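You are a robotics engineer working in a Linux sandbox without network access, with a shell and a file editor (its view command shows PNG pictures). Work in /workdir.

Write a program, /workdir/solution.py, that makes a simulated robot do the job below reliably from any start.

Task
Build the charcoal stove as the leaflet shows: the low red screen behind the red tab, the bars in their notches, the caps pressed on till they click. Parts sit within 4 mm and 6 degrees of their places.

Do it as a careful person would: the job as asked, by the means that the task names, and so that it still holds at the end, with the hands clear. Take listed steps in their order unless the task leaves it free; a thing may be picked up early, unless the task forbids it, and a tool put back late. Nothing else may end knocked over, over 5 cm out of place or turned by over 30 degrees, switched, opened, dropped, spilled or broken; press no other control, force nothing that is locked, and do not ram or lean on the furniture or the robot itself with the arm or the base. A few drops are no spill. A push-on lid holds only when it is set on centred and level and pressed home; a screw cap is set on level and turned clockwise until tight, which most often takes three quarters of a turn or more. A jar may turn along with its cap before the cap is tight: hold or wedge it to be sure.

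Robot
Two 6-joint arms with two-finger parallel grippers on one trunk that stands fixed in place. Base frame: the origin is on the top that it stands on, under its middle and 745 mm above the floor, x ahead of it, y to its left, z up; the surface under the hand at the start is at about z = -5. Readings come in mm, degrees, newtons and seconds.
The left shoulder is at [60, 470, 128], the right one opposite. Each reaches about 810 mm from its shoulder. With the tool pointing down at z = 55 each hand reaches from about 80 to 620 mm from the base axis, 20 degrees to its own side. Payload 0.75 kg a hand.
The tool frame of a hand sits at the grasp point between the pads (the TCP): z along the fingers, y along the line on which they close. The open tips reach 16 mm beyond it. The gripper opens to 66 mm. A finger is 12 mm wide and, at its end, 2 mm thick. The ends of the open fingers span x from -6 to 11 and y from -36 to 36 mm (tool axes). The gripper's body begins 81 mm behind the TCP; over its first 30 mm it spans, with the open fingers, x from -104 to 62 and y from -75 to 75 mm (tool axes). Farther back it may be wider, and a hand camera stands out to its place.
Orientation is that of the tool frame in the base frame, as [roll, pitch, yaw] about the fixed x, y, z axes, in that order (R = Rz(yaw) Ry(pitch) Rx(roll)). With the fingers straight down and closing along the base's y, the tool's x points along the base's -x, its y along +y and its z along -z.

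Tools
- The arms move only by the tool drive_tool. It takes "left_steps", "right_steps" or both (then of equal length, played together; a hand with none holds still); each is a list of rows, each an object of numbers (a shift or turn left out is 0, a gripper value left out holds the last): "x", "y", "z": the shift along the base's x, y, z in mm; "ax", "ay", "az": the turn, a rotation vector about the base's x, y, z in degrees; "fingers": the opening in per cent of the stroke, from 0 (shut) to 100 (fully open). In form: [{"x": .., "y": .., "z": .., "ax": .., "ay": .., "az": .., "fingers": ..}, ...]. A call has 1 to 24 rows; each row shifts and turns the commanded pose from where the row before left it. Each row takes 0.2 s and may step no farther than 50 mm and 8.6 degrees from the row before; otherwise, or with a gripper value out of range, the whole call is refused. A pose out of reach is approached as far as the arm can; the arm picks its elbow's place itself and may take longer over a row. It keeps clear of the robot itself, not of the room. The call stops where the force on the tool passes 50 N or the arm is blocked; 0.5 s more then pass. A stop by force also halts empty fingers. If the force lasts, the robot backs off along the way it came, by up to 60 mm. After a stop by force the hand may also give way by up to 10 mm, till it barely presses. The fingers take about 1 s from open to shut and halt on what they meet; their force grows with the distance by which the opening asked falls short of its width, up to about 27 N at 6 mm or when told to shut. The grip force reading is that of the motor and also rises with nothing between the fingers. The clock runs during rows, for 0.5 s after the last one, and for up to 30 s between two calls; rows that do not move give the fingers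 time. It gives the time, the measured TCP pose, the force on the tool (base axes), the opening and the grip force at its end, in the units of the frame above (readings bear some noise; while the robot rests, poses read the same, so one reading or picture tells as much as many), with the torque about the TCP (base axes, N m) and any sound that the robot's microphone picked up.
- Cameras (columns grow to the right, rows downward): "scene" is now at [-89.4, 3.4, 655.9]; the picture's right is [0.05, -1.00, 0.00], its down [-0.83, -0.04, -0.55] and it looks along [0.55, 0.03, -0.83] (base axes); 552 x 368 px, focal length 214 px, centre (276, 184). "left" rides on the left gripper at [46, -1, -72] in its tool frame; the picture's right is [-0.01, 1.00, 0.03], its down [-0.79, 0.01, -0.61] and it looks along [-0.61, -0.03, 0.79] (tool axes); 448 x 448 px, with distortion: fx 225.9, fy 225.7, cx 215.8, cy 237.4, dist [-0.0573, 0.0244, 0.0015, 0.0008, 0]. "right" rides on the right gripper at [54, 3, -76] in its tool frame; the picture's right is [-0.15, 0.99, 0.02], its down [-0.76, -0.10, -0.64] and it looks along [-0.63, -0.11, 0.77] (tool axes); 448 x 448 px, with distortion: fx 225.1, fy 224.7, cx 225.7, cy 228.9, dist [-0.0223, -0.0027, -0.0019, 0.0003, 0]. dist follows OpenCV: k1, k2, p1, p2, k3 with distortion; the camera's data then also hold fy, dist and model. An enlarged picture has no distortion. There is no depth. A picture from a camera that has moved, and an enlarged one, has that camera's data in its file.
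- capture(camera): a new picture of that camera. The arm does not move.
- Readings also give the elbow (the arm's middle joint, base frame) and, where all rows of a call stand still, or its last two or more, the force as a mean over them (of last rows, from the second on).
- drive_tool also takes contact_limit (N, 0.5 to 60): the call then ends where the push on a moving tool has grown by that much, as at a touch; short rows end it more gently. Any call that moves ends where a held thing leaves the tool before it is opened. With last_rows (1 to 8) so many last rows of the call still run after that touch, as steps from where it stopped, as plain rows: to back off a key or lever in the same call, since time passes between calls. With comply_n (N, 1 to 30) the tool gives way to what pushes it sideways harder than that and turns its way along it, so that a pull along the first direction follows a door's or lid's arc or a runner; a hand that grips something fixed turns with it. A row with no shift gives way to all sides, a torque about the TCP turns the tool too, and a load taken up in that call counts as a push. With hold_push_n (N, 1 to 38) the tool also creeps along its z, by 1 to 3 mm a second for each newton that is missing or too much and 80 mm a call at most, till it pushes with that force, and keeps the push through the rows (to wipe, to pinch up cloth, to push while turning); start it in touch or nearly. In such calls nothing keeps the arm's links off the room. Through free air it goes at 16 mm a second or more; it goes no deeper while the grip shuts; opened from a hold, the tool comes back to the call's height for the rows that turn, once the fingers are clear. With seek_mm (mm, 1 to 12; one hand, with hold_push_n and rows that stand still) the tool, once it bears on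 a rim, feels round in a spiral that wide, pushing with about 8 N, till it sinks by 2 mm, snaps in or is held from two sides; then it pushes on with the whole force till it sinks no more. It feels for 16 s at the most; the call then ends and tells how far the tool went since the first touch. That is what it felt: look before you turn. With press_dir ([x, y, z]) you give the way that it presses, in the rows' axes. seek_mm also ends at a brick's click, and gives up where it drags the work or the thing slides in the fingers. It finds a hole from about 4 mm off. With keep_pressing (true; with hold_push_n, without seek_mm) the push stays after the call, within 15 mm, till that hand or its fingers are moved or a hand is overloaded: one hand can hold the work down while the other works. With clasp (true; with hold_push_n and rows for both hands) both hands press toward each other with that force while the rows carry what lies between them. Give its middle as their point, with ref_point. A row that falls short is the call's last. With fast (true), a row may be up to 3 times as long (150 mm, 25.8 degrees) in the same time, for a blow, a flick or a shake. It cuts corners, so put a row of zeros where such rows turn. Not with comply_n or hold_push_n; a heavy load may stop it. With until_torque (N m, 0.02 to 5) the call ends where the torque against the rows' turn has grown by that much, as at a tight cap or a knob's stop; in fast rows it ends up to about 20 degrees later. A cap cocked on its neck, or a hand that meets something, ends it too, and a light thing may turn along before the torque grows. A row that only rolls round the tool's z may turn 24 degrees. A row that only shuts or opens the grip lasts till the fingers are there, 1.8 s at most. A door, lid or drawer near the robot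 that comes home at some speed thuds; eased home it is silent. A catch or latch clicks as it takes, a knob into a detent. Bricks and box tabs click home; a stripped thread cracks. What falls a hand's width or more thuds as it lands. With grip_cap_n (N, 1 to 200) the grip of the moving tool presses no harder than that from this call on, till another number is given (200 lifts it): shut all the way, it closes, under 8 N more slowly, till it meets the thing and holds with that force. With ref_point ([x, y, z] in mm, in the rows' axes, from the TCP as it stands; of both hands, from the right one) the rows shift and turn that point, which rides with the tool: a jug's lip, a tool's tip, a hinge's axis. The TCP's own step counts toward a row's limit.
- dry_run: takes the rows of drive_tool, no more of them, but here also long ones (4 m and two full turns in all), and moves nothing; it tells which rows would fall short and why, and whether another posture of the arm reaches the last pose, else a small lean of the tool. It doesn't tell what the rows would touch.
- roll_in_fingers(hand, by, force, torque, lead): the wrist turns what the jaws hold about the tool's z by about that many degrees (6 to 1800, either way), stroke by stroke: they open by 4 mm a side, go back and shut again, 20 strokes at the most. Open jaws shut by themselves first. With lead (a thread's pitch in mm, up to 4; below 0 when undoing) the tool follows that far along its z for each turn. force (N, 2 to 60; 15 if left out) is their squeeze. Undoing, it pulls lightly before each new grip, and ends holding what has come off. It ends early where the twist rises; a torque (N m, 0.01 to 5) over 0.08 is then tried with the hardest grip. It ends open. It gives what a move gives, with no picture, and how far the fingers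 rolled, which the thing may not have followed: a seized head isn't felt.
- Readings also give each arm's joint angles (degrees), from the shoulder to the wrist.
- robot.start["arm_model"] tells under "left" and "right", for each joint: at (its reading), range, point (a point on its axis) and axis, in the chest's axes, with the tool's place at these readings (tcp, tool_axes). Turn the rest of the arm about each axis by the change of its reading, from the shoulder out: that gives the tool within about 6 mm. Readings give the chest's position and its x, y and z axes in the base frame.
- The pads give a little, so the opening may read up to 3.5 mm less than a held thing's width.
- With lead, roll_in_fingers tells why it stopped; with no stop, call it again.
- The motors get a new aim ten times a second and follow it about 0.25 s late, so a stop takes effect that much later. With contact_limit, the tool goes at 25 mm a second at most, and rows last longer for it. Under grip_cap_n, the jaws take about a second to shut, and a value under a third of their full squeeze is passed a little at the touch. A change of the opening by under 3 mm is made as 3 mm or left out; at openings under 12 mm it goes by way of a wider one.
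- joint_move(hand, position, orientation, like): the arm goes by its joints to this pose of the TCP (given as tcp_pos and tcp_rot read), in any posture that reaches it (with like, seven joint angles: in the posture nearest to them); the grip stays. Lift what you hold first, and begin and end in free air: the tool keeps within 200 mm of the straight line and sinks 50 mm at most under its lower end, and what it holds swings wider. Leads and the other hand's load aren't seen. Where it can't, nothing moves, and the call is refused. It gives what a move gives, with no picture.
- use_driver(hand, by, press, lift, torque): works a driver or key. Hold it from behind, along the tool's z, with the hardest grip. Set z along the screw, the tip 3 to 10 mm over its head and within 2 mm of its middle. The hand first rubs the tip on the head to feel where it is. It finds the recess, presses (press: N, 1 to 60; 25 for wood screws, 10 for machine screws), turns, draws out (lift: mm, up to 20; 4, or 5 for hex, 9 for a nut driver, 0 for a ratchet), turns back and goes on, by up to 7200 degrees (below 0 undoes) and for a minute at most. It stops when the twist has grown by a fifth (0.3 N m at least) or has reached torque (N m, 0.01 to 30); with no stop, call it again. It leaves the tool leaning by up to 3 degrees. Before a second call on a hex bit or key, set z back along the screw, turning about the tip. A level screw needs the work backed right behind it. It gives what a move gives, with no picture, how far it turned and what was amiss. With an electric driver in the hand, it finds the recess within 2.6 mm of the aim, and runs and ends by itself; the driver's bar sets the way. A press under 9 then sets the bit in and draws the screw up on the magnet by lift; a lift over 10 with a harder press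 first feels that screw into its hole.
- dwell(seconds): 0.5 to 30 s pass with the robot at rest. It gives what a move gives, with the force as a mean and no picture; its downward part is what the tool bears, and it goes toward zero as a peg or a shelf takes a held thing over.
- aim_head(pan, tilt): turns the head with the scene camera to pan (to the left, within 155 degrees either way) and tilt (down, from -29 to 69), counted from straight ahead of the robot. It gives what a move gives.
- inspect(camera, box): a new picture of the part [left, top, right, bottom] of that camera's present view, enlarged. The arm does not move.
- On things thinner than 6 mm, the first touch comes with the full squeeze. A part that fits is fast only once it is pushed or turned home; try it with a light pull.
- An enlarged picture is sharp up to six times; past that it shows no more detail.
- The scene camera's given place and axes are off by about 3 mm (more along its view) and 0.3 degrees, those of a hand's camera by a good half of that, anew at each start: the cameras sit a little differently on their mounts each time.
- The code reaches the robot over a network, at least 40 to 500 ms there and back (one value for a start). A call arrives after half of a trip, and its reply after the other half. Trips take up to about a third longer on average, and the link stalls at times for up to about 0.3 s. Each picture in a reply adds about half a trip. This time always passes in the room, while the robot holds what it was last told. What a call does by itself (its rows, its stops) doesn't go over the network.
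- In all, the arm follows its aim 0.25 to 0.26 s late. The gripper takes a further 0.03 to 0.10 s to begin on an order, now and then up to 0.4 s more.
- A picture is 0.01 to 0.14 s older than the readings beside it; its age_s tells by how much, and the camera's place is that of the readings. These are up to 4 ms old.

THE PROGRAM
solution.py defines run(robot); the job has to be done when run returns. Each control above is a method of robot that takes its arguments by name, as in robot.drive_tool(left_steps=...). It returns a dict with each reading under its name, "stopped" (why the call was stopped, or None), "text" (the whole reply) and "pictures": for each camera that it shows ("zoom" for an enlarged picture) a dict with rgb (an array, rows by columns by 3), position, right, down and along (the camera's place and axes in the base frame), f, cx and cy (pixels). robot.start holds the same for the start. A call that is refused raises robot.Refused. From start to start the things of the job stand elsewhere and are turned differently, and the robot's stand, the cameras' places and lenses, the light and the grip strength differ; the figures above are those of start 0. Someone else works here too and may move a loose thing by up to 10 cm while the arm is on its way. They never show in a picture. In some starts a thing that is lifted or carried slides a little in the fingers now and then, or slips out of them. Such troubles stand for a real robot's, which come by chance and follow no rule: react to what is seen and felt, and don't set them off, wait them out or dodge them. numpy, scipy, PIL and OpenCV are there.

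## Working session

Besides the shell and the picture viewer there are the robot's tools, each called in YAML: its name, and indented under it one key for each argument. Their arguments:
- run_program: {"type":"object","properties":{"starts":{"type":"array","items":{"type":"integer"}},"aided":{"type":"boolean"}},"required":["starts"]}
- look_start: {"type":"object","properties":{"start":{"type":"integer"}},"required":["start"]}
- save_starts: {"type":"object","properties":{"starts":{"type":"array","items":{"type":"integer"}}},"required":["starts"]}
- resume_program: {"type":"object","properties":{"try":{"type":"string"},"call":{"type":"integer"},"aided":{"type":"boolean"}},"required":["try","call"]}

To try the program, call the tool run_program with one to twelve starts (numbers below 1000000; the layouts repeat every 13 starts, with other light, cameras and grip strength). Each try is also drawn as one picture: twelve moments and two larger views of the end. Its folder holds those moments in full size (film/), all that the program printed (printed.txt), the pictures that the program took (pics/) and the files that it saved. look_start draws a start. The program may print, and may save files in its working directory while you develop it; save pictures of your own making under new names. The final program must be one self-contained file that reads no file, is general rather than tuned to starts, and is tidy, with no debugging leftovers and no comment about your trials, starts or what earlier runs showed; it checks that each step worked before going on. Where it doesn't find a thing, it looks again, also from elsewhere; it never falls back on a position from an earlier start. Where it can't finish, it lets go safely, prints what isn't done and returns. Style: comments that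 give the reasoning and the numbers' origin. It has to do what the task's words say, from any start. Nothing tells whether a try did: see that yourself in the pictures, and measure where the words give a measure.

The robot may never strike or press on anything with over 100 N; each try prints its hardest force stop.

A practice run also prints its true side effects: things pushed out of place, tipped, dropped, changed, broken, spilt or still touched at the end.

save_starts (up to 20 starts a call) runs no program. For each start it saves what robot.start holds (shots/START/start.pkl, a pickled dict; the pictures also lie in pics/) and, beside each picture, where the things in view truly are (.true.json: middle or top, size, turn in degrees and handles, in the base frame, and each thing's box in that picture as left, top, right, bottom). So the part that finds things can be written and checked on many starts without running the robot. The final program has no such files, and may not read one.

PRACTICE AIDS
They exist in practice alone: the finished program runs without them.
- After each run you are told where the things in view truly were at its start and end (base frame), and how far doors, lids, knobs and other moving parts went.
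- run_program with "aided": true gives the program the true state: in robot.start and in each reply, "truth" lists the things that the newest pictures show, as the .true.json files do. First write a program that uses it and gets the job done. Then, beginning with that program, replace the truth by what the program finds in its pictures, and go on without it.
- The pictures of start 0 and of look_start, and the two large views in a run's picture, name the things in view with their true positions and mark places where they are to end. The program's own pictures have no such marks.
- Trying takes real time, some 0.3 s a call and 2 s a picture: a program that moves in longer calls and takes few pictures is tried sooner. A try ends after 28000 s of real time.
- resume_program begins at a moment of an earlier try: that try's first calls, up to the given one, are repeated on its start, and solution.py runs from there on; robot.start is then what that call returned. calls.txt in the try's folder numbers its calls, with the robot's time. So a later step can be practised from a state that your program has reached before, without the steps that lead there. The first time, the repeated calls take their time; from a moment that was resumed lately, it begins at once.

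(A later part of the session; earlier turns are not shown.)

```bash
cd /workdir && ls && wc -l src/*.py exp/*.py
```

```text
exp
m1.png
m2.png
mk.sh
mont.py
pics
runs
shots
solution.py
src
start0
sv
   121 src/a_geom.py
   158 src/b_shapes.py
    79 src/c_belief.py
   253 src/d_arm.py
   247 src/e_vision.py
    91 src/f_find.py
   145 src/g_motion.py
   238 src/h_job.py
    75 exp/dbg.py
    24 exp/dev.py
    35 exp/e1.py
    41 exp/e2.py
    17 exp/e3.py
    12 exp/e4.py
     5 exp/e5.py
    12 exp/e6.py
    31 exp/e7.py
    43 exp/lib0.py
   127 exp/offline.py
     8 exp/t1.py
    26 exp/t10.py
    27 exp/t11.py
    37 exp/t12.py
    39 exp/t2.py
    15 exp/t3.py
    22 exp/t4.py
    48 exp/t5.py
    26 exp/t6.py
    15 exp/t7.py
    23 exp/t8.py
    11 exp/t9.py
  2051 total
```

```bash
cd /workdir && cat src/a_geom.py src/b_shapes.py
```

```text
import itertools

import cv2
import numpy as np
from scipy import ndimage
from scipy.spatial.transform import Rotation

# ----------------------------------------------------------------------------
# Poses: 4 x 4 matrices, lengths in mm, angles in degrees
# ----------------------------------------------------------------------------
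X, Y, Z = np.eye(3)
DEG = np.pi / 180


def unit(v):
    v = np.asarray(v, float)
    return v / np.maximum(np.linalg.norm(v, axis=-1, keepdims=True), 1e-9)


def norm(v):
    return float(np.linalg.norm(v))


def turn(rotvec):
    return cv2.Rodrigues(np.asarray(rotvec, float) * DEG)[0]


def rotvec(R):
    return Rotation.from_matrix(R[:3, :3]).as_rotvec() / DEG


def pose(p=(0, 0, 0), R=np.eye(3)):
    T = np.eye(4)
    T[:3, :3], T[:3, 3] = R, p
    return T


def flat_pose(x, y, z, yaw=0.0):
    return pose((x, y, z), turn(Z * yaw))


def inv(T):
    return pose(-T[:3, :3].T @ T[:3, 3], T[:3, :3].T)


def apply(T, points):
    return np.asarray(points, float) @ T[:3, :3].T + T[:3, 3]


def shifted(T, d):
    return pose(T[:3, 3] + d, T[:3, :3])


def nudged(T, d):
    """T moved by d = (shift, turn), both in T's own axes."""
    return T @ pose(d[:3], turn(d[3:6]))


def offset(A, B):
    """The d for which nudged(A, d) is B."""
    D = inv(A) @ B
    return np.r_[D[:3, 3], rotvec(D)]


def between(A, B, t):
    """The pose at share t of the straight way from A to B."""
    return nudged(A, offset(A, B) * t)


def yaw_of(T):
    return np.arctan2(T[1, 0], T[0, 0]) / DEG


def angle(a, b):
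    return float(np.arccos(np.clip(unit(a) @ unit(b), -1, 1)) / DEG)


def wrap(a, period=360.0):
    return (a + period / 2) % period - period / 2


def twists(T):
    """Rows: what each component of d in nudged(T, d) does, as (v, w) with dp = v + w x p."""
    axes = T[:3, :3].T
    return np.block([[axes, 0 * axes], [np.cross(T[:3, 3], axes) * DEG, axes * DEG]])


def box(xs, ys, zs):
    return np.sort(np.array([xs, ys, zs], float).T, axis=0)


def corners(b):
    return np.array(list(itertools.product(*b.T)))


def skin(solid, spacing):
    """Points over the surface of a solid with eight corners."""
    c = solid.reshape(2, 2, 2, 3)
    counts = [int(np.linalg.norm(np.diff(c, axis=i), axis=-1).max() / spacing) + 2 for i in range(3)]
    grid = np.array(list(itertools.product(*[np.linspace(0, 1, n) for n in counts])))
    grid = grid[((grid == 0) | (grid == 1)).any(1)]
    w = np.stack([1 - grid, grid], -1)
    return np.einsum("ni,nj,nk,ijkd->nd", w[:, 0], w[:, 1], w[:, 2], c)


def box_distance(boxes, points):
    """Distance of each point from the nearest box, below zero inside one."""
    d = np.maximum(boxes[:, 0] - points[:, None], points[:, None] - boxes[:, 1])
    return (np.linalg.norm(np.maximum(d, 0), axis=2) + np.minimum(d.max(2), 0)).min(1)


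def blocked(boxes, points, eye, grow):
    """Which points are hidden from the eye by the boxes, these grown by so much."""
    ray = eye - points
    ray = np.where(abs(ray) < 1e-6, 1e-6, ray)[:, None]
    a = (boxes[:, 0] - grow - points[:, None]) / ray
    b = (boxes[:, 1] + grow - points[:, None]) / ray
    enter, leave = np.minimum(a, b).max(2), np.maximum(a, b).min(2)
    return ((leave > enter) & (leave > 0) & (enter < 1)).any(1)


# ----------------------------------------------------------------------------
# The kit. Its measures were taken from enlarged pictures; the kit's size
# varies, so all of them are multiplied by one scale that is found at run time.
# ----------------------------------------------------------------------------
PITCH = 100.0  # from the base's middle to a socket, along either side
PLATE_TOP = 18.0  # the base's plate above the table
SOCKET_TOP, TRAY_TOP, TRAY_MIDDLE = 22.0, 12.0, 41.75
POST_TOP, PIN_TOP = 120.0, 128.0
SCREEN_HALF, TALL, LOW = 95.2, 95.0, 50.0
NOTCHES, NOTCH_DEPTH = (50.0, 0.0, -50.0), 8.0
BOARD_TOP, RAIL_TOP, RACK_FLOOR = 10.0, 18.0, 12.0  # where the loose parts rest
HOLDERS = (93.0, 31.0, -31.0, -93.0)  # the posts' places across their board
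EDGE_STEP = 1.5  # spacing of the points that stand for an edge


def prism(outline, low, high, axes=(0, 1, 2), smooth=False, faint=False):
    """Edge points of an anticlockwise outline drawn out from low to high.

    A row holds the point, the edge's direction, the normals of its two faces,
    and a flag for edges that show only where they bound the silhouette.
    """
    rows = []

    def edge(a, b, n1, n2, flag):
        n = max(1, round(norm(b - a) / EDGE_STEP))
        along = (np.arange(n)[:, None] + 0.5) / n
        rows.append(np.c_[a + along * (b - a), np.tile(np.r_[unit(b - a), n1, n2, flag], (n, 1))])

    u, v, w = np.eye(3)[list(axes)]
    ring = [a * u + b * v for a, b in outline]
    sides = list(zip(ring, ring[1:] + ring[:1]))
    normals = [unit((b - a) @ v * u - (b - a) @ u * v) for a, b in sides]
    for i, (a, b) in enumerate(sides):
        edge(a + low * w, b + low * w, normals[i], -w, faint)
        edge(a + high * w, b + high * w, normals[i], w, faint)
        edge(a + low * w, a + high * w, normals[i], normals[i - 1], smooth or faint)
    return np.vstack(rows)


def box_edges(b, faint=False):
    (x0, y0, z0), (x1, y1, z1) = b
    return prism([(x0, y0), (x1, y0), (x1, y1), (x0, y1)], z0, z1, faint=faint)


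def cylinder(radius, low, high):
    a = np.arange(32) * np.pi / 16
    return prism(radius * np.c_[np.cos(a), np.sin(a)], low, high, smooth=True)


def frame(x, y, inner_x, inner_y, wall, height):
    """Four walls round an opening with these half widths."""
    ox, oy = inner_x + wall, inner_y + wall
    return ([box((x + s * inner_x, x + s * ox), (y - oy, y + oy), (0, height)) for s in (-1, 1)]
            + [box((x - ox, x + ox), (y + s * inner_y, y + s * oy), (0, height)) for s in (-1, 1)])


def spots(xs, ys, zs):
    return np.array(list(itertools.product(xs, ys, zs)), float)


class Shape:
    """A part's model. The origin is the middle of its underside, x runs along it.

    Its paint tells, by colour, some spots that show that colour from above.
    """

    def __init__(self, name, boxes, paint, edges=None, bulk=None, symmetry=2):
        self.name, self.boxes, self.paint, self.symmetry = name, np.array(boxes), paint, symmetry
        e = np.vstack(edges or [box_edges(b) for b in boxes])
        for a, b in ((1, -1), (-1, 1)):  # where two boxes lie flush there is no edge
            e = e[box_distance(self.boxes, e[:, :3] + 0.05 * (a * e[:, 6:9] + b * e[:, 9:12])) > 0]
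        # Shuffled, so that any leading share of the points covers the whole shape.
        e = np.random.default_rng(0).permutation(e)
        self.points, self.tangents = e[:, :3], e[:, 3:6]
        self.normals, self.outline_only = (e[:, 6:9], e[:, 9:12]), e[:, 12] > 0
        self.bounds = np.array([self.points.min(0), self.points.max(0)])
        self.bulk = np.array(bulk or [self.bounds])  # what a hand must keep clear of
        self.skin = np.vstack([skin(corners(b), 12) for b in self.bulk])

    def facing(self, eye, among=None):
        """Which edge points face an eye at this place."""
        front1, front2 = ((n[:among] * (eye - self.points[:among])).sum(1) > 0 for n in self.normals)
        return np.flatnonzero(np.where(self.outline_only[:among], front1 ^ front2, front1 | front2))


def base_shape():
    """The base's origin is on top of its plate; the red tab is on its -x side."""
    plate = box((-122, 122), (-122, 122), (-3, 0))
    boxes = [box((-134, -122), (-30, 30), (-3, 2))]
    bulk = [box((-134, 122), (-122, 122), (-PLATE_TOP, 0)), box((-82, 82), (-84, 84), (0, TRAY_TOP))]
    for y in (-1, 1):
        boxes += frame(0, y * TRAY_MIDDLE, 78.75, 38.75, 3, TRAY_TOP)
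        for x in (-1, 1):
            walls = frame(x * PITCH, y * PITCH, 10.35, 10.35, 2.95, SOCKET_TOP)
            boxes += walls
            bulk.append(np.array([walls[0][0], walls[1][1]]))
    paint = {"red": spots([-128], [0, -20, 20], [2]), "plain": spots([-100, 0, 100], [-60, 60], [0])}
    return Shape("base", boxes + [plate], paint, [box_edges(b) for b in boxes] + [box_edges(plate, True)], bulk, 1)


def board_shape():
    """The board on which posts, caps and bars wait; its origin is under the middle of the row of posts."""
    boxes = [box((-265, 31), (-130, 130), (0, BOARD_TOP))]
    boxes += [box((-253, -125), (y - 6, y + 6), (BOARD_TOP, RAIL_TOP)) for y in (-70, 70)]
    holders = [b + BOARD_TOP * Z for y in HOLDERS for b in frame(0, y, 11.3, 11.3, 4.7, 14)]
    bulk = boxes + [box((-16, 16), (y - 16, y + 16), (0, BOARD_TOP + 14)) for y in HOLDERS]
    paint = {"brown": spots([-40, -100, -250], [0, -115, -60, 60, 115], [BOARD_TOP])}
    return Shape("board", boxes + holders, paint, bulk=bulk, symmetry=1)


def grate_shape():
    handle = box((-27, 27), (-6, 6), (18, 38))
    rails = [box((-77.5, 77.5), (s * 31.5, s * 37.5), (12, 18)) for s in (-1, 1)]
    rungs = [box((x - 3, x + 3), (-31.5, 31.5), (12, 18)) for x in np.linspace(-74.5, 74.5, 10)]
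    paint = {"dark": spots([0, -72, -41, 41, 72], [0, -32, 32], [18])}
    return Shape("grate", [handle] + rails + rungs, paint, bulk=[handle, box((-77.5, 77.5), (-37.5, 37.5), (0, 18))])


def post_shape():
    ribs = [box((x * 1.85, x * 10), (y * 1.85, y * 10), (0, POST_TOP)) for x in (-1, 1) for y in (-1, 1)]
    core = [box((-4, 4), (-4, 4), (0, POST_TOP)), box((-2.8, 2.8), (-2.8, 2.8), (POST_TOP, PIN_TOP))]
    pin = cylinder(4, POST_TOP, PIN_TOP - 1.5)
    pin = pin[pin[:, 12] > 0]  # of the polished pin only the sides show
    bulk = [box((-10, 10), (-10, 10), (0, POST_TOP)), box((-4, 4), (-4, 4), (0, PIN_TOP))]
    return Shape("post", ribs + core, {"any": spots([0], [0], [60, 10, 110])}, [box_edges(b) for b in ribs] + [pin], bulk, 4)


def screen_shape(name, colour, height, notches=()):
    h, floor = SCREEN_HALF, height - NOTCH_DEPTH
    outline = [(-h, height), (-h, 4), (4 - h, 0), (h - 4, 0), (h, 4), (h, height)]
    for x in notches:
        outline += [(x + 9.3, height), (x + 6.8, height - 2.5), (x + 6.8, floor),
                    (x - 6.8, floor), (x - 6.8, height - 2.5), (x - 9.3, height)]
    ends = [h] + [x + d for x in notches for d in (9.3, -9.3)] + [-h]
    boxes = [box((4 - h, h - 4), (-1, 1), (0, floor)), box((-h, h), (-1, 1), (4, floor))]
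    boxes += [box(ends[i:i + 2], (-1, 1), (4, height)) for i in range(0, len(ends), 2)]
    paint = {colour: spots([25, -87, -70, -25, 70, 87], [0], [height - 7, height - 16])}
    return Shape(name, boxes, paint, [prism(outline, -1, 1, axes=(0, 2, 1))])


def cap_shape():
    boxes = [box((-a, a), (-b, b), (0, 13)) for a, b in ((12, 4.9), (9.1, 9.1), (4.9, 12))]
    bulk = [box((-a, a), (-b, b), (0, 15)) for a, b in ((13, 6), (10.5, 10.5), (6, 13))]
    paint = {"gold": spots([0, -6, 6], [0, -6, 6], [14])}
    return Shape("cap", boxes + [box((-5, 5), (-5, 5), (0, 15.5))], paint, [cylinder(13, 0, 13)], bulk, 360)


BASE, BOARD, GRATE, POST, CAP = base_shape(), board_shape(), grate_shape(), post_shape(), cap_shape()
TALL_SCREEN = screen_shape("tall screen", "green", TALL)
NOTCHED_SCREEN = screen_shape("notched screen", "blue", TALL, NOTCHES)
LOW_SCREEN = screen_shape("low screen", "red", LOW)
SCREENS = (TALL_SCREEN, NOTCHED_SCREEN, LOW_SCREEN)
BAR = Shape("bar", [box((-115, 115), (-6, 6), (0, 12))], {"light": spots([0, -108, -72, -36, 36, 72, 108], [0], [12])})
# The leaflet is about A3, at a scale of its own; its bulk includes the prop behind it.
LEAFLETS = [Shape("leaflet", [s * box((0, 0.5), (-210, 210), (0, 297))], {"light": s * spots([0], [0, -195, 195], [20, 280])},
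                  bulk=[s * box((-8, 90), (-218, 218), (0, 305))], symmetry=1) for s in np.arange(0.85, 1.18, 0.04)]
```

```bash
cd /workdir && cat src/c_belief.py src/d_arm.py
```

```text
# ----------------------------------------------------------------------------
# What is not known exactly: one Kalman filter holds the cameras' and joints'
# errors, the kit's scale and the pose of every part
# ----------------------------------------------------------------------------
class Unknown:
    """A vector or a pose under estimation."""

    def __init__(self, value):
        self.value = np.array(value, float)
        self.size = 6 if self.value.ndim == 2 else len(self.value)

    def move(self, d):
        self.value = nudged(self.value, d) if self.value.ndim == 2 else self.value + d


class Thing(Unknown):
    """A part. Its value is its pose in its parent: the base, a hand, or None for the room."""

    def __init__(self, shape, T, parent=None):
        super().__init__(T)
        self.shape, self.parent = shape, parent

    @property
    def pose(self):
        return self.parent.pose @ self.value if self.parent else self.value

    def levers(self):
        """How the pose follows each unknown that it hangs on."""
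        return {**(self.parent.levers() if self.parent else {}), self: twists(self.pose)}


class Belief:
    def __init__(self):
        self.index, self.cov = {}, np.zeros((0, 0))

    def reset(self, item, sd, about=None):
        """Forget what was learnt of the item; it is now known to within sd."""
        if item not in self.index:
            self.index[item] = len(self.cov) + np.arange(item.size)
            self.cov = np.pad(self.cov, (0, item.size))
        self.fade(item, 0.0)
        self.loosen(item, sd, about)
        return item

    def fade(self, item, share):
        i = self.index[item]
        self.cov[i] *= share
        self.cov[:, i] *= share

    def loosen(self, item, sd, about=None):
        """Add doubt. For a pose, about is the frame on it whose shifts and turns sd means."""
        root = np.diag(np.broadcast_to(sd, item.size).astype(float))
        if about is not None:
            root = root @ twists(about) / [1, 1, 1, DEG, DEG, DEG]
        self.cov[np.ix_(self.index[item], self.index[item])] += root.T @ root

    def spread(self, item):
        return np.sqrt(np.diag(self.cov)[self.index[item]])

    def modes(self, items):
        """Columns: changes of the whole state, of unit likelihood, that span the doubt in items."""
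        i = np.concatenate([self.index[item] for item in items])
        size, axes = np.linalg.eigh(self.cov[np.ix_(i, i)])
        keep = size > 1e-10
        return self.cov[:, i] @ axes[:, keep] / np.sqrt(size[keep])

    def move(self, d):
        for item, i in self.index.items():
            item.move(d[i])

    def save(self):
        return self.cov.copy(), dict(self.index), [item.value for item in self.index]

    def restore(self, saved):
        self.cov, self.index = saved[0].copy(), dict(saved[1])
        for item, value in zip(self.index, saved[2]):
            item.value = value


# ----------------------------------------------------------------------------
# The arms
# ----------------------------------------------------------------------------
DOWN = np.diag([-1.0, 1.0, -1.0])  # fingers straight down, closing along the base's y
STROKE = 66.0
TIP = 16.0  # the fingertips beyond the TCP


class Trouble(Exception):
    """A step did not work out."""


def wedge(a, b):
    """Corners of the solid between two cross sections (z, x from, x to, y from, y to)."""
    return np.array([[x, y, z] for z, *r in (a, b) for x in r[:2] for y in r[2:]], float)


# The hand in the tool frame, from the robot's data sheet and its pictures.
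FINGER = [wedge((TIP, -6, 6, 0, 2), (-46, -24, 24, 1.5, 26)), wedge((-46, -25, 25, 1.5, 29), (-81, -20, 20, 3, 30))]
PALM = [wedge((z0, x0, x1, -y, y), (z1, x0, x1, -y, y)) for x0, x1, y, z0, z1 in (
    (-36, 36, 75, -104, -81),  # the fingers' rail
    (-104, -55, 25, -140, -85),  # the bracket opposite the camera
    (-60, 25, 25, -150, -100),  # the motor
    (-25, 25, 32, -215, -150),  # the wrist
    (38, 70, 14, -95, -62))]  # the camera
FINGER_SKIN = np.vstack([skin(FINGER[0], 9), skin(FINGER[1], 15)])
PALM_SKIN = np.vstack([skin(solid, 17) for solid in PALM])


def both_fingers(points, opening):
    return [(points + Y * opening / 2) * [1, side, 1] for side in (-1, 1)]


def camera_pose(picture):
    u, _, v = np.linalg.svd(np.array([picture["right"], picture["down"], picture["along"]], float).T)
    return pose(picture["position"], u @ v)


class Lag:
    """How far each joint rests short of its command, learnt as the arm moves.

    It is the sum of a sag under weight, a constant, and friction against the
    way the joint last moved, of which a part grows with the weight.
    """

    SCATTER = np.array([0.09, 0.13, 0.2, 0.14, 0.18, 0.16])  # degrees, from call to call

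    def __init__(self):
        # Per joint: sag per metre of lever, constant, friction per metre, plain friction; measured, in degrees.
        self.terms = np.array([[0, 0, 0, 0.14], [2.1, 0, 1.3, 0.1], [1.4, 0, 0.3, 0.38],
                               [2.8, 0, 0, 0.14], [1.2, 0, 0, 0.22], [0, 0, 0, 0.2]])
        self.cov = np.zeros((6, 4, 4))
        self.loosen([0.5, 0.15, 0.4, 0.07])

    def loosen(self, sd):
        self.cov = self.cov + np.diag(np.square(sd))

    @staticmethod
    def factors(levers, heading):
        return np.c_[levers, np.ones(6), heading * abs(levers), heading * np.ones(6)]

    def expect(self, levers, heading):
        return (self.factors(levers, heading) * self.terms).sum(1)

    def learn(self, levers, heading, lag, which):
        f = self.factors(levers, heading)
        cf = np.einsum("jab,jb->ja", self.cov, f)
        gain = cf * (which / ((f * cf).sum(1) + self.SCATTER ** 2))[:, None]
        self.terms = self.terms + gain * (lag - self.expect(levers, heading))[:, None]
        self.cov = self.cov - gain[:, :, None] * cf[:, None]


class Arm:
    """An arm whose true joint angles are its readings plus offsets found by sight."""

    # What the offsets leave unexplained, in mm and degrees; it changes over about 150 mm of travel.
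    SLOP, SLOP_RANGE = np.array([0.3, 0.3, 0.3, 0.07, 0.07, 0.07]), 150.0

    def __init__(self, robot, side, belief):
        self.robot, self.side, self.belief = robot, side, belief
        model = robot.start["arm_model"][side]
        _, shoulder, _, elbow, _, wrist, _ = np.array(model["point"])
        self.sign = np.sign(model["axis"][0][2])
        self.shoulder = shoulder + robot.start["chest position"]
        self.lengths = norm(elbow - shoulder), norm(wrist - elbow), norm(model["tcp"] - wrist)
        self.crook = angle(elbow - shoulder, Z) * np.sign((elbow - shoulder)[:2] @ (wrist - shoulder)[:2]) - model["at"][1]
        self.range = np.delete(np.array(model["range"]), 2, axis=0)  # the third entry is no joint
        self.range[4, 0] = 8  # the wrist stays bent one way, clear of its singular pose
        self.reading = robot.start
        self.q = self.joints(self.read_pose())
        self.lag = Lag()
        self.aim, self.heading = self.q, np.zeros(6)  # the readings last aimed at, and from which side
        self.command = self.command_for(self.aim, self.heading)
        self.load = None
        self.offsets = belief.reset(Unknown(np.zeros(6)), [0.7, 0.8, 1.0, 2.2, 2.2, 2.5])
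        self.stand = belief.reset(Unknown(pose(self.shoulder)), [3, 3, 3, 0.45, 0.45, 0.1])
        self.slop = belief.reset(Unknown(pose()), self.SLOP)
        mount = inv(self.read_pose()) @ camera_pose(robot.start["pictures"][side])
        self.camera = belief.reset(Thing(None, mount, self), [1.5, 1.5, 2.0, 0.25, 0.25, 0.25])

    def read_pose(self):
        rpy = self.reading[self.side + "_tcp_rot"]
        return pose(self.reading[self.side + "_tcp_pos"], Rotation.from_euler("xyz", rpy, degrees=True).as_matrix())

    @property
    def opening(self):
        return self.reading[self.side + "_grip_width"]

    @property
    def pose(self):
        """The best guess of where the tool truly is."""
        return self.pose_at(self.q)

    @property
    def footing(self):
        """From where the arm is said to stand to where it stands."""
        return self.stand.value @ pose(-self.shoulder)

    def pose_at(self, q):
        return self.footing @ self.chain(q + self.offsets.value)[0] @ self.slop.value

    def levers(self, q=None):
        q = self.q if q is None else q
        _, points, axes = self.chain(q + self.offsets.value)
        return {self.offsets: np.c_[np.cross(apply(self.footing, points), axes), axes] * DEG,
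                self.stand: twists(self.stand.value), self.slop: twists(self.pose_at(q))}

    def chain(self, q):
        """The tool's pose, and a point on each joint's axis with that axis."""
        upper, fore, hand = self.lengths
        swing = turn(Z * self.sign * q[0])
        elbow = self.shoulder + upper * (swing @ turn(Y * (q[1] + self.crook)))[:, 2]
        forearm = swing @ turn(Y * (q[1] + q[2])) @ turn(Z * self.sign * q[3])
        wrist = elbow + fore * forearm[:, 2]
        R = forearm @ turn(Y * q[4]) @ turn(Z * self.sign * q[5])
        axes = [Z * self.sign, swing[:, 1], swing[:, 1], forearm[:, 2] * self.sign, forearm[:, 1], R[:, 2] * self.sign]
        return pose(wrist + hand * R[:, 2], R), np.array([self.shoulder] * 2 + [elbow] + [wrist] * 3), np.array(axes)

    def joints(self, T):
        """The elbow-up joint angles for a tool pose, None beyond the arm's length."""
        upper, fore, hand = self.lengths
        wrist = T[:3, 3] - hand * T[:3, 2] - self.shoulder
        d = norm(wrist)
        if not 60 < d < upper + fore - 0.5:
            return None
        swing = np.arctan2(wrist[1], wrist[0]) / DEG
        lean = np.arctan2(norm(wrist[:2]), wrist[2])
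        lift = (lean - np.arccos((upper ** 2 + d * d - fore ** 2) / (2 * upper * d))) / DEG - self.crook
        slope = (lean + np.arccos((fore ** 2 + d * d - upper ** 2) / (2 * fore * d))) / DEG
        W = (turn(Z * swing) @ turn(Y * slope)).T @ T[:3, :3]
        roll, bend, spin = np.arctan2([W[1, 2], norm(W[:2, 2]), W[2, 1]], [W[0, 2], W[2, 2], -W[2, 0]]) / DEG
        return np.array([self.sign * swing, lift, slope - lift, self.sign * roll, bend, self.sign * spin])

    def solve(self, T, spare=1.0):
        """The readings at which the tool truly has this pose, None without so many degrees to spare."""
        q = self.joints(inv(self.footing) @ T @ inv(self.slop.value))
        if q is None or q[2] < self.crook + 8 + 3 * spare:  # a nearly straight elbow moves in jerks
            return None
        q = q - self.offsets.value
        return q if ((q > self.range[:, 0] + spare) & (q < self.range[:, 1] - spare)).all() else None

    def solids(self):
        """Corners of convex solids that cover hand and arm, in the room."""
        shoulder, _, elbow, wrist, *_ = apply(self.footing, self.chain(self.q + self.offsets.value)[1])
        hand = [s for solid in FINGER for s in both_fingers(solid, self.opening)] + PALM
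        cube = corners(box((-1, 1), (-1, 1), (-1, 1)))
        links = [(elbow, wrist, 28), (shoulder, elbow, 45), (shoulder - 100 * Z, shoulder, 50)]
        return [apply(self.pose, s) for s in hand] + [np.vstack([a + r * cube, b + r * cube]) for a, b, r in links]

    def drive(self, rows, **options):
        """Send rows, 24 to a call, up to the first stop. Returns why it stopped, or None."""
        before = self.q
        for i in range(0, len(rows), 24):
            self.reading = self.robot.drive_tool(**{self.side + "_steps": rows[i:i + 24]}, **options)
            if self.reading["stopped"]:
                break
        self.q = self.joints(self.read_pose())
        if self.q is None:
            self.q = np.delete(self.reading[self.side + "_joint angles"], 2)
        d = offset(self.chain(before)[0], self.read_pose())
        kept = np.exp(-(norm(d[:3]) + 3 * norm(d[3:])) / self.SLOP_RANGE)
        self.slop.value = between(pose(), self.slop.value, kept)
        self.belief.fade(self.slop, kept)
        self.belief.loosen(self.slop, self.SLOP * np.sqrt(1.1 - kept ** 2))
        return self.reading["stopped"]

    def weight_levers(self, q):
        """The lever, in metres, with which a weight at the hand bears on each joint."""
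        T, points, axes = self.chain(q)
        weight = np.array([(2 * points[3] + T[:3, 3]) / 3] * 3 + [T[:3, 3]] * 3)
        return (np.cross(weight - points, Z) * axes).sum(1) / 1000

    def command_for(self, q, heading):
        return self.chain(q + self.lag.expect(self.weight_levers(q), heading))[0]

    def rows_to(self, T):
        d = np.r_[T[:3, 3] - self.command[:3, 3], rotvec(T[:3, :3] @ self.command[:3, :3].T)]
        n = int(max(norm(d[:3]) / 48, norm(d[3:]) / 8.4)) + 1  # a row's limits
        self.command = T
        return [dict(zip(("x", "y", "z", "ax", "ay", "az"), (d / n).tolist())) for _ in range(n)]

    def line(self, A, B, step):
        """Readings along the straight way from pose A to B, a row's step apart; None if out of reach."""
        d = offset(A, B)
        n = int(max(norm(d[:3]), 5 * norm(d[3:])) / step) + 1
        path = [self.solve(nudged(A, d * (i + 1) / n)) for i in range(n)]
        return None if any(q is None for q in path) else path

    def follow(self, path, rest=1, touching=False):
        """Go through these readings. Touching, the arm may stay behind them and presses instead."""
        T0 = self.pose  #DBG
        start, rows = self.q, []
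        for goal in path:
            # A joint that need not move is commanded to the middle of its friction, where scatter does not stir it.
            moves = abs(goal - self.aim) > [0.02, 0.03, 0.05, 0.05, 0.05, 0.08]
            self.aim, self.heading = np.where(moves, goal, self.aim), np.where(moves, np.sign(goal - self.aim), self.heading)
            rows += self.rows_to(self.command_for(self.aim, self.heading))
        stopped = self.drive(rows + [{"x": 0}] * rest)
        levers = self.weight_levers(self.q)
        self.lag.loosen(np.array([0.1, 0.15, 0.05, 0.02]) * np.sqrt(min(1, 0.01 + norm(self.q - start) / 90)))
        if stopped:  # the robot then holds the pose that it has
            self.command = self.read_pose()
            self.lag.loosen([0, 0.5, 0, 0])
        elif not touching:
            short = self.aim - self.q
            self.lag.learn(levers, self.heading, self.lag.expect(levers, self.heading) + short, self.heading != 0)
        debug_move(self, T0, path, touching)  #DBG
        if stopped or not touching:
            self.aim, self.heading = self.q, np.zeros(6)
        return stopped

    def straight(self, *poses, step=12.0, touching=False, **options):
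        """Go through these poses in straight lines."""
        path, last = [], self.pose_at(self.aim)
        for T in poses:
            piece = self.line(last, T, step)
            if piece is None:
                raise Trouble(f"the {self.side} hand cannot reach that far")
            path, last = path + piece, T
        return self.follow(path, touching=touching, **options)

    def settle(self, T, within=1.5, tries=4):
        """Correct until the tool is so near T, in mm; a degree counts as 2 mm."""
        for _ in range(tries):
            d = offset(self.pose, T)
            if max(norm(d[:3]), 2 * norm(d[3:])) < within:
                break
            self.straight(T, step=6)

    def fingers(self, opening, wait=1):
        self.drive([{"fingers": float(np.clip(100 * opening / STROKE, 0, 100))}] + [{"x": 0}] * wait)
```

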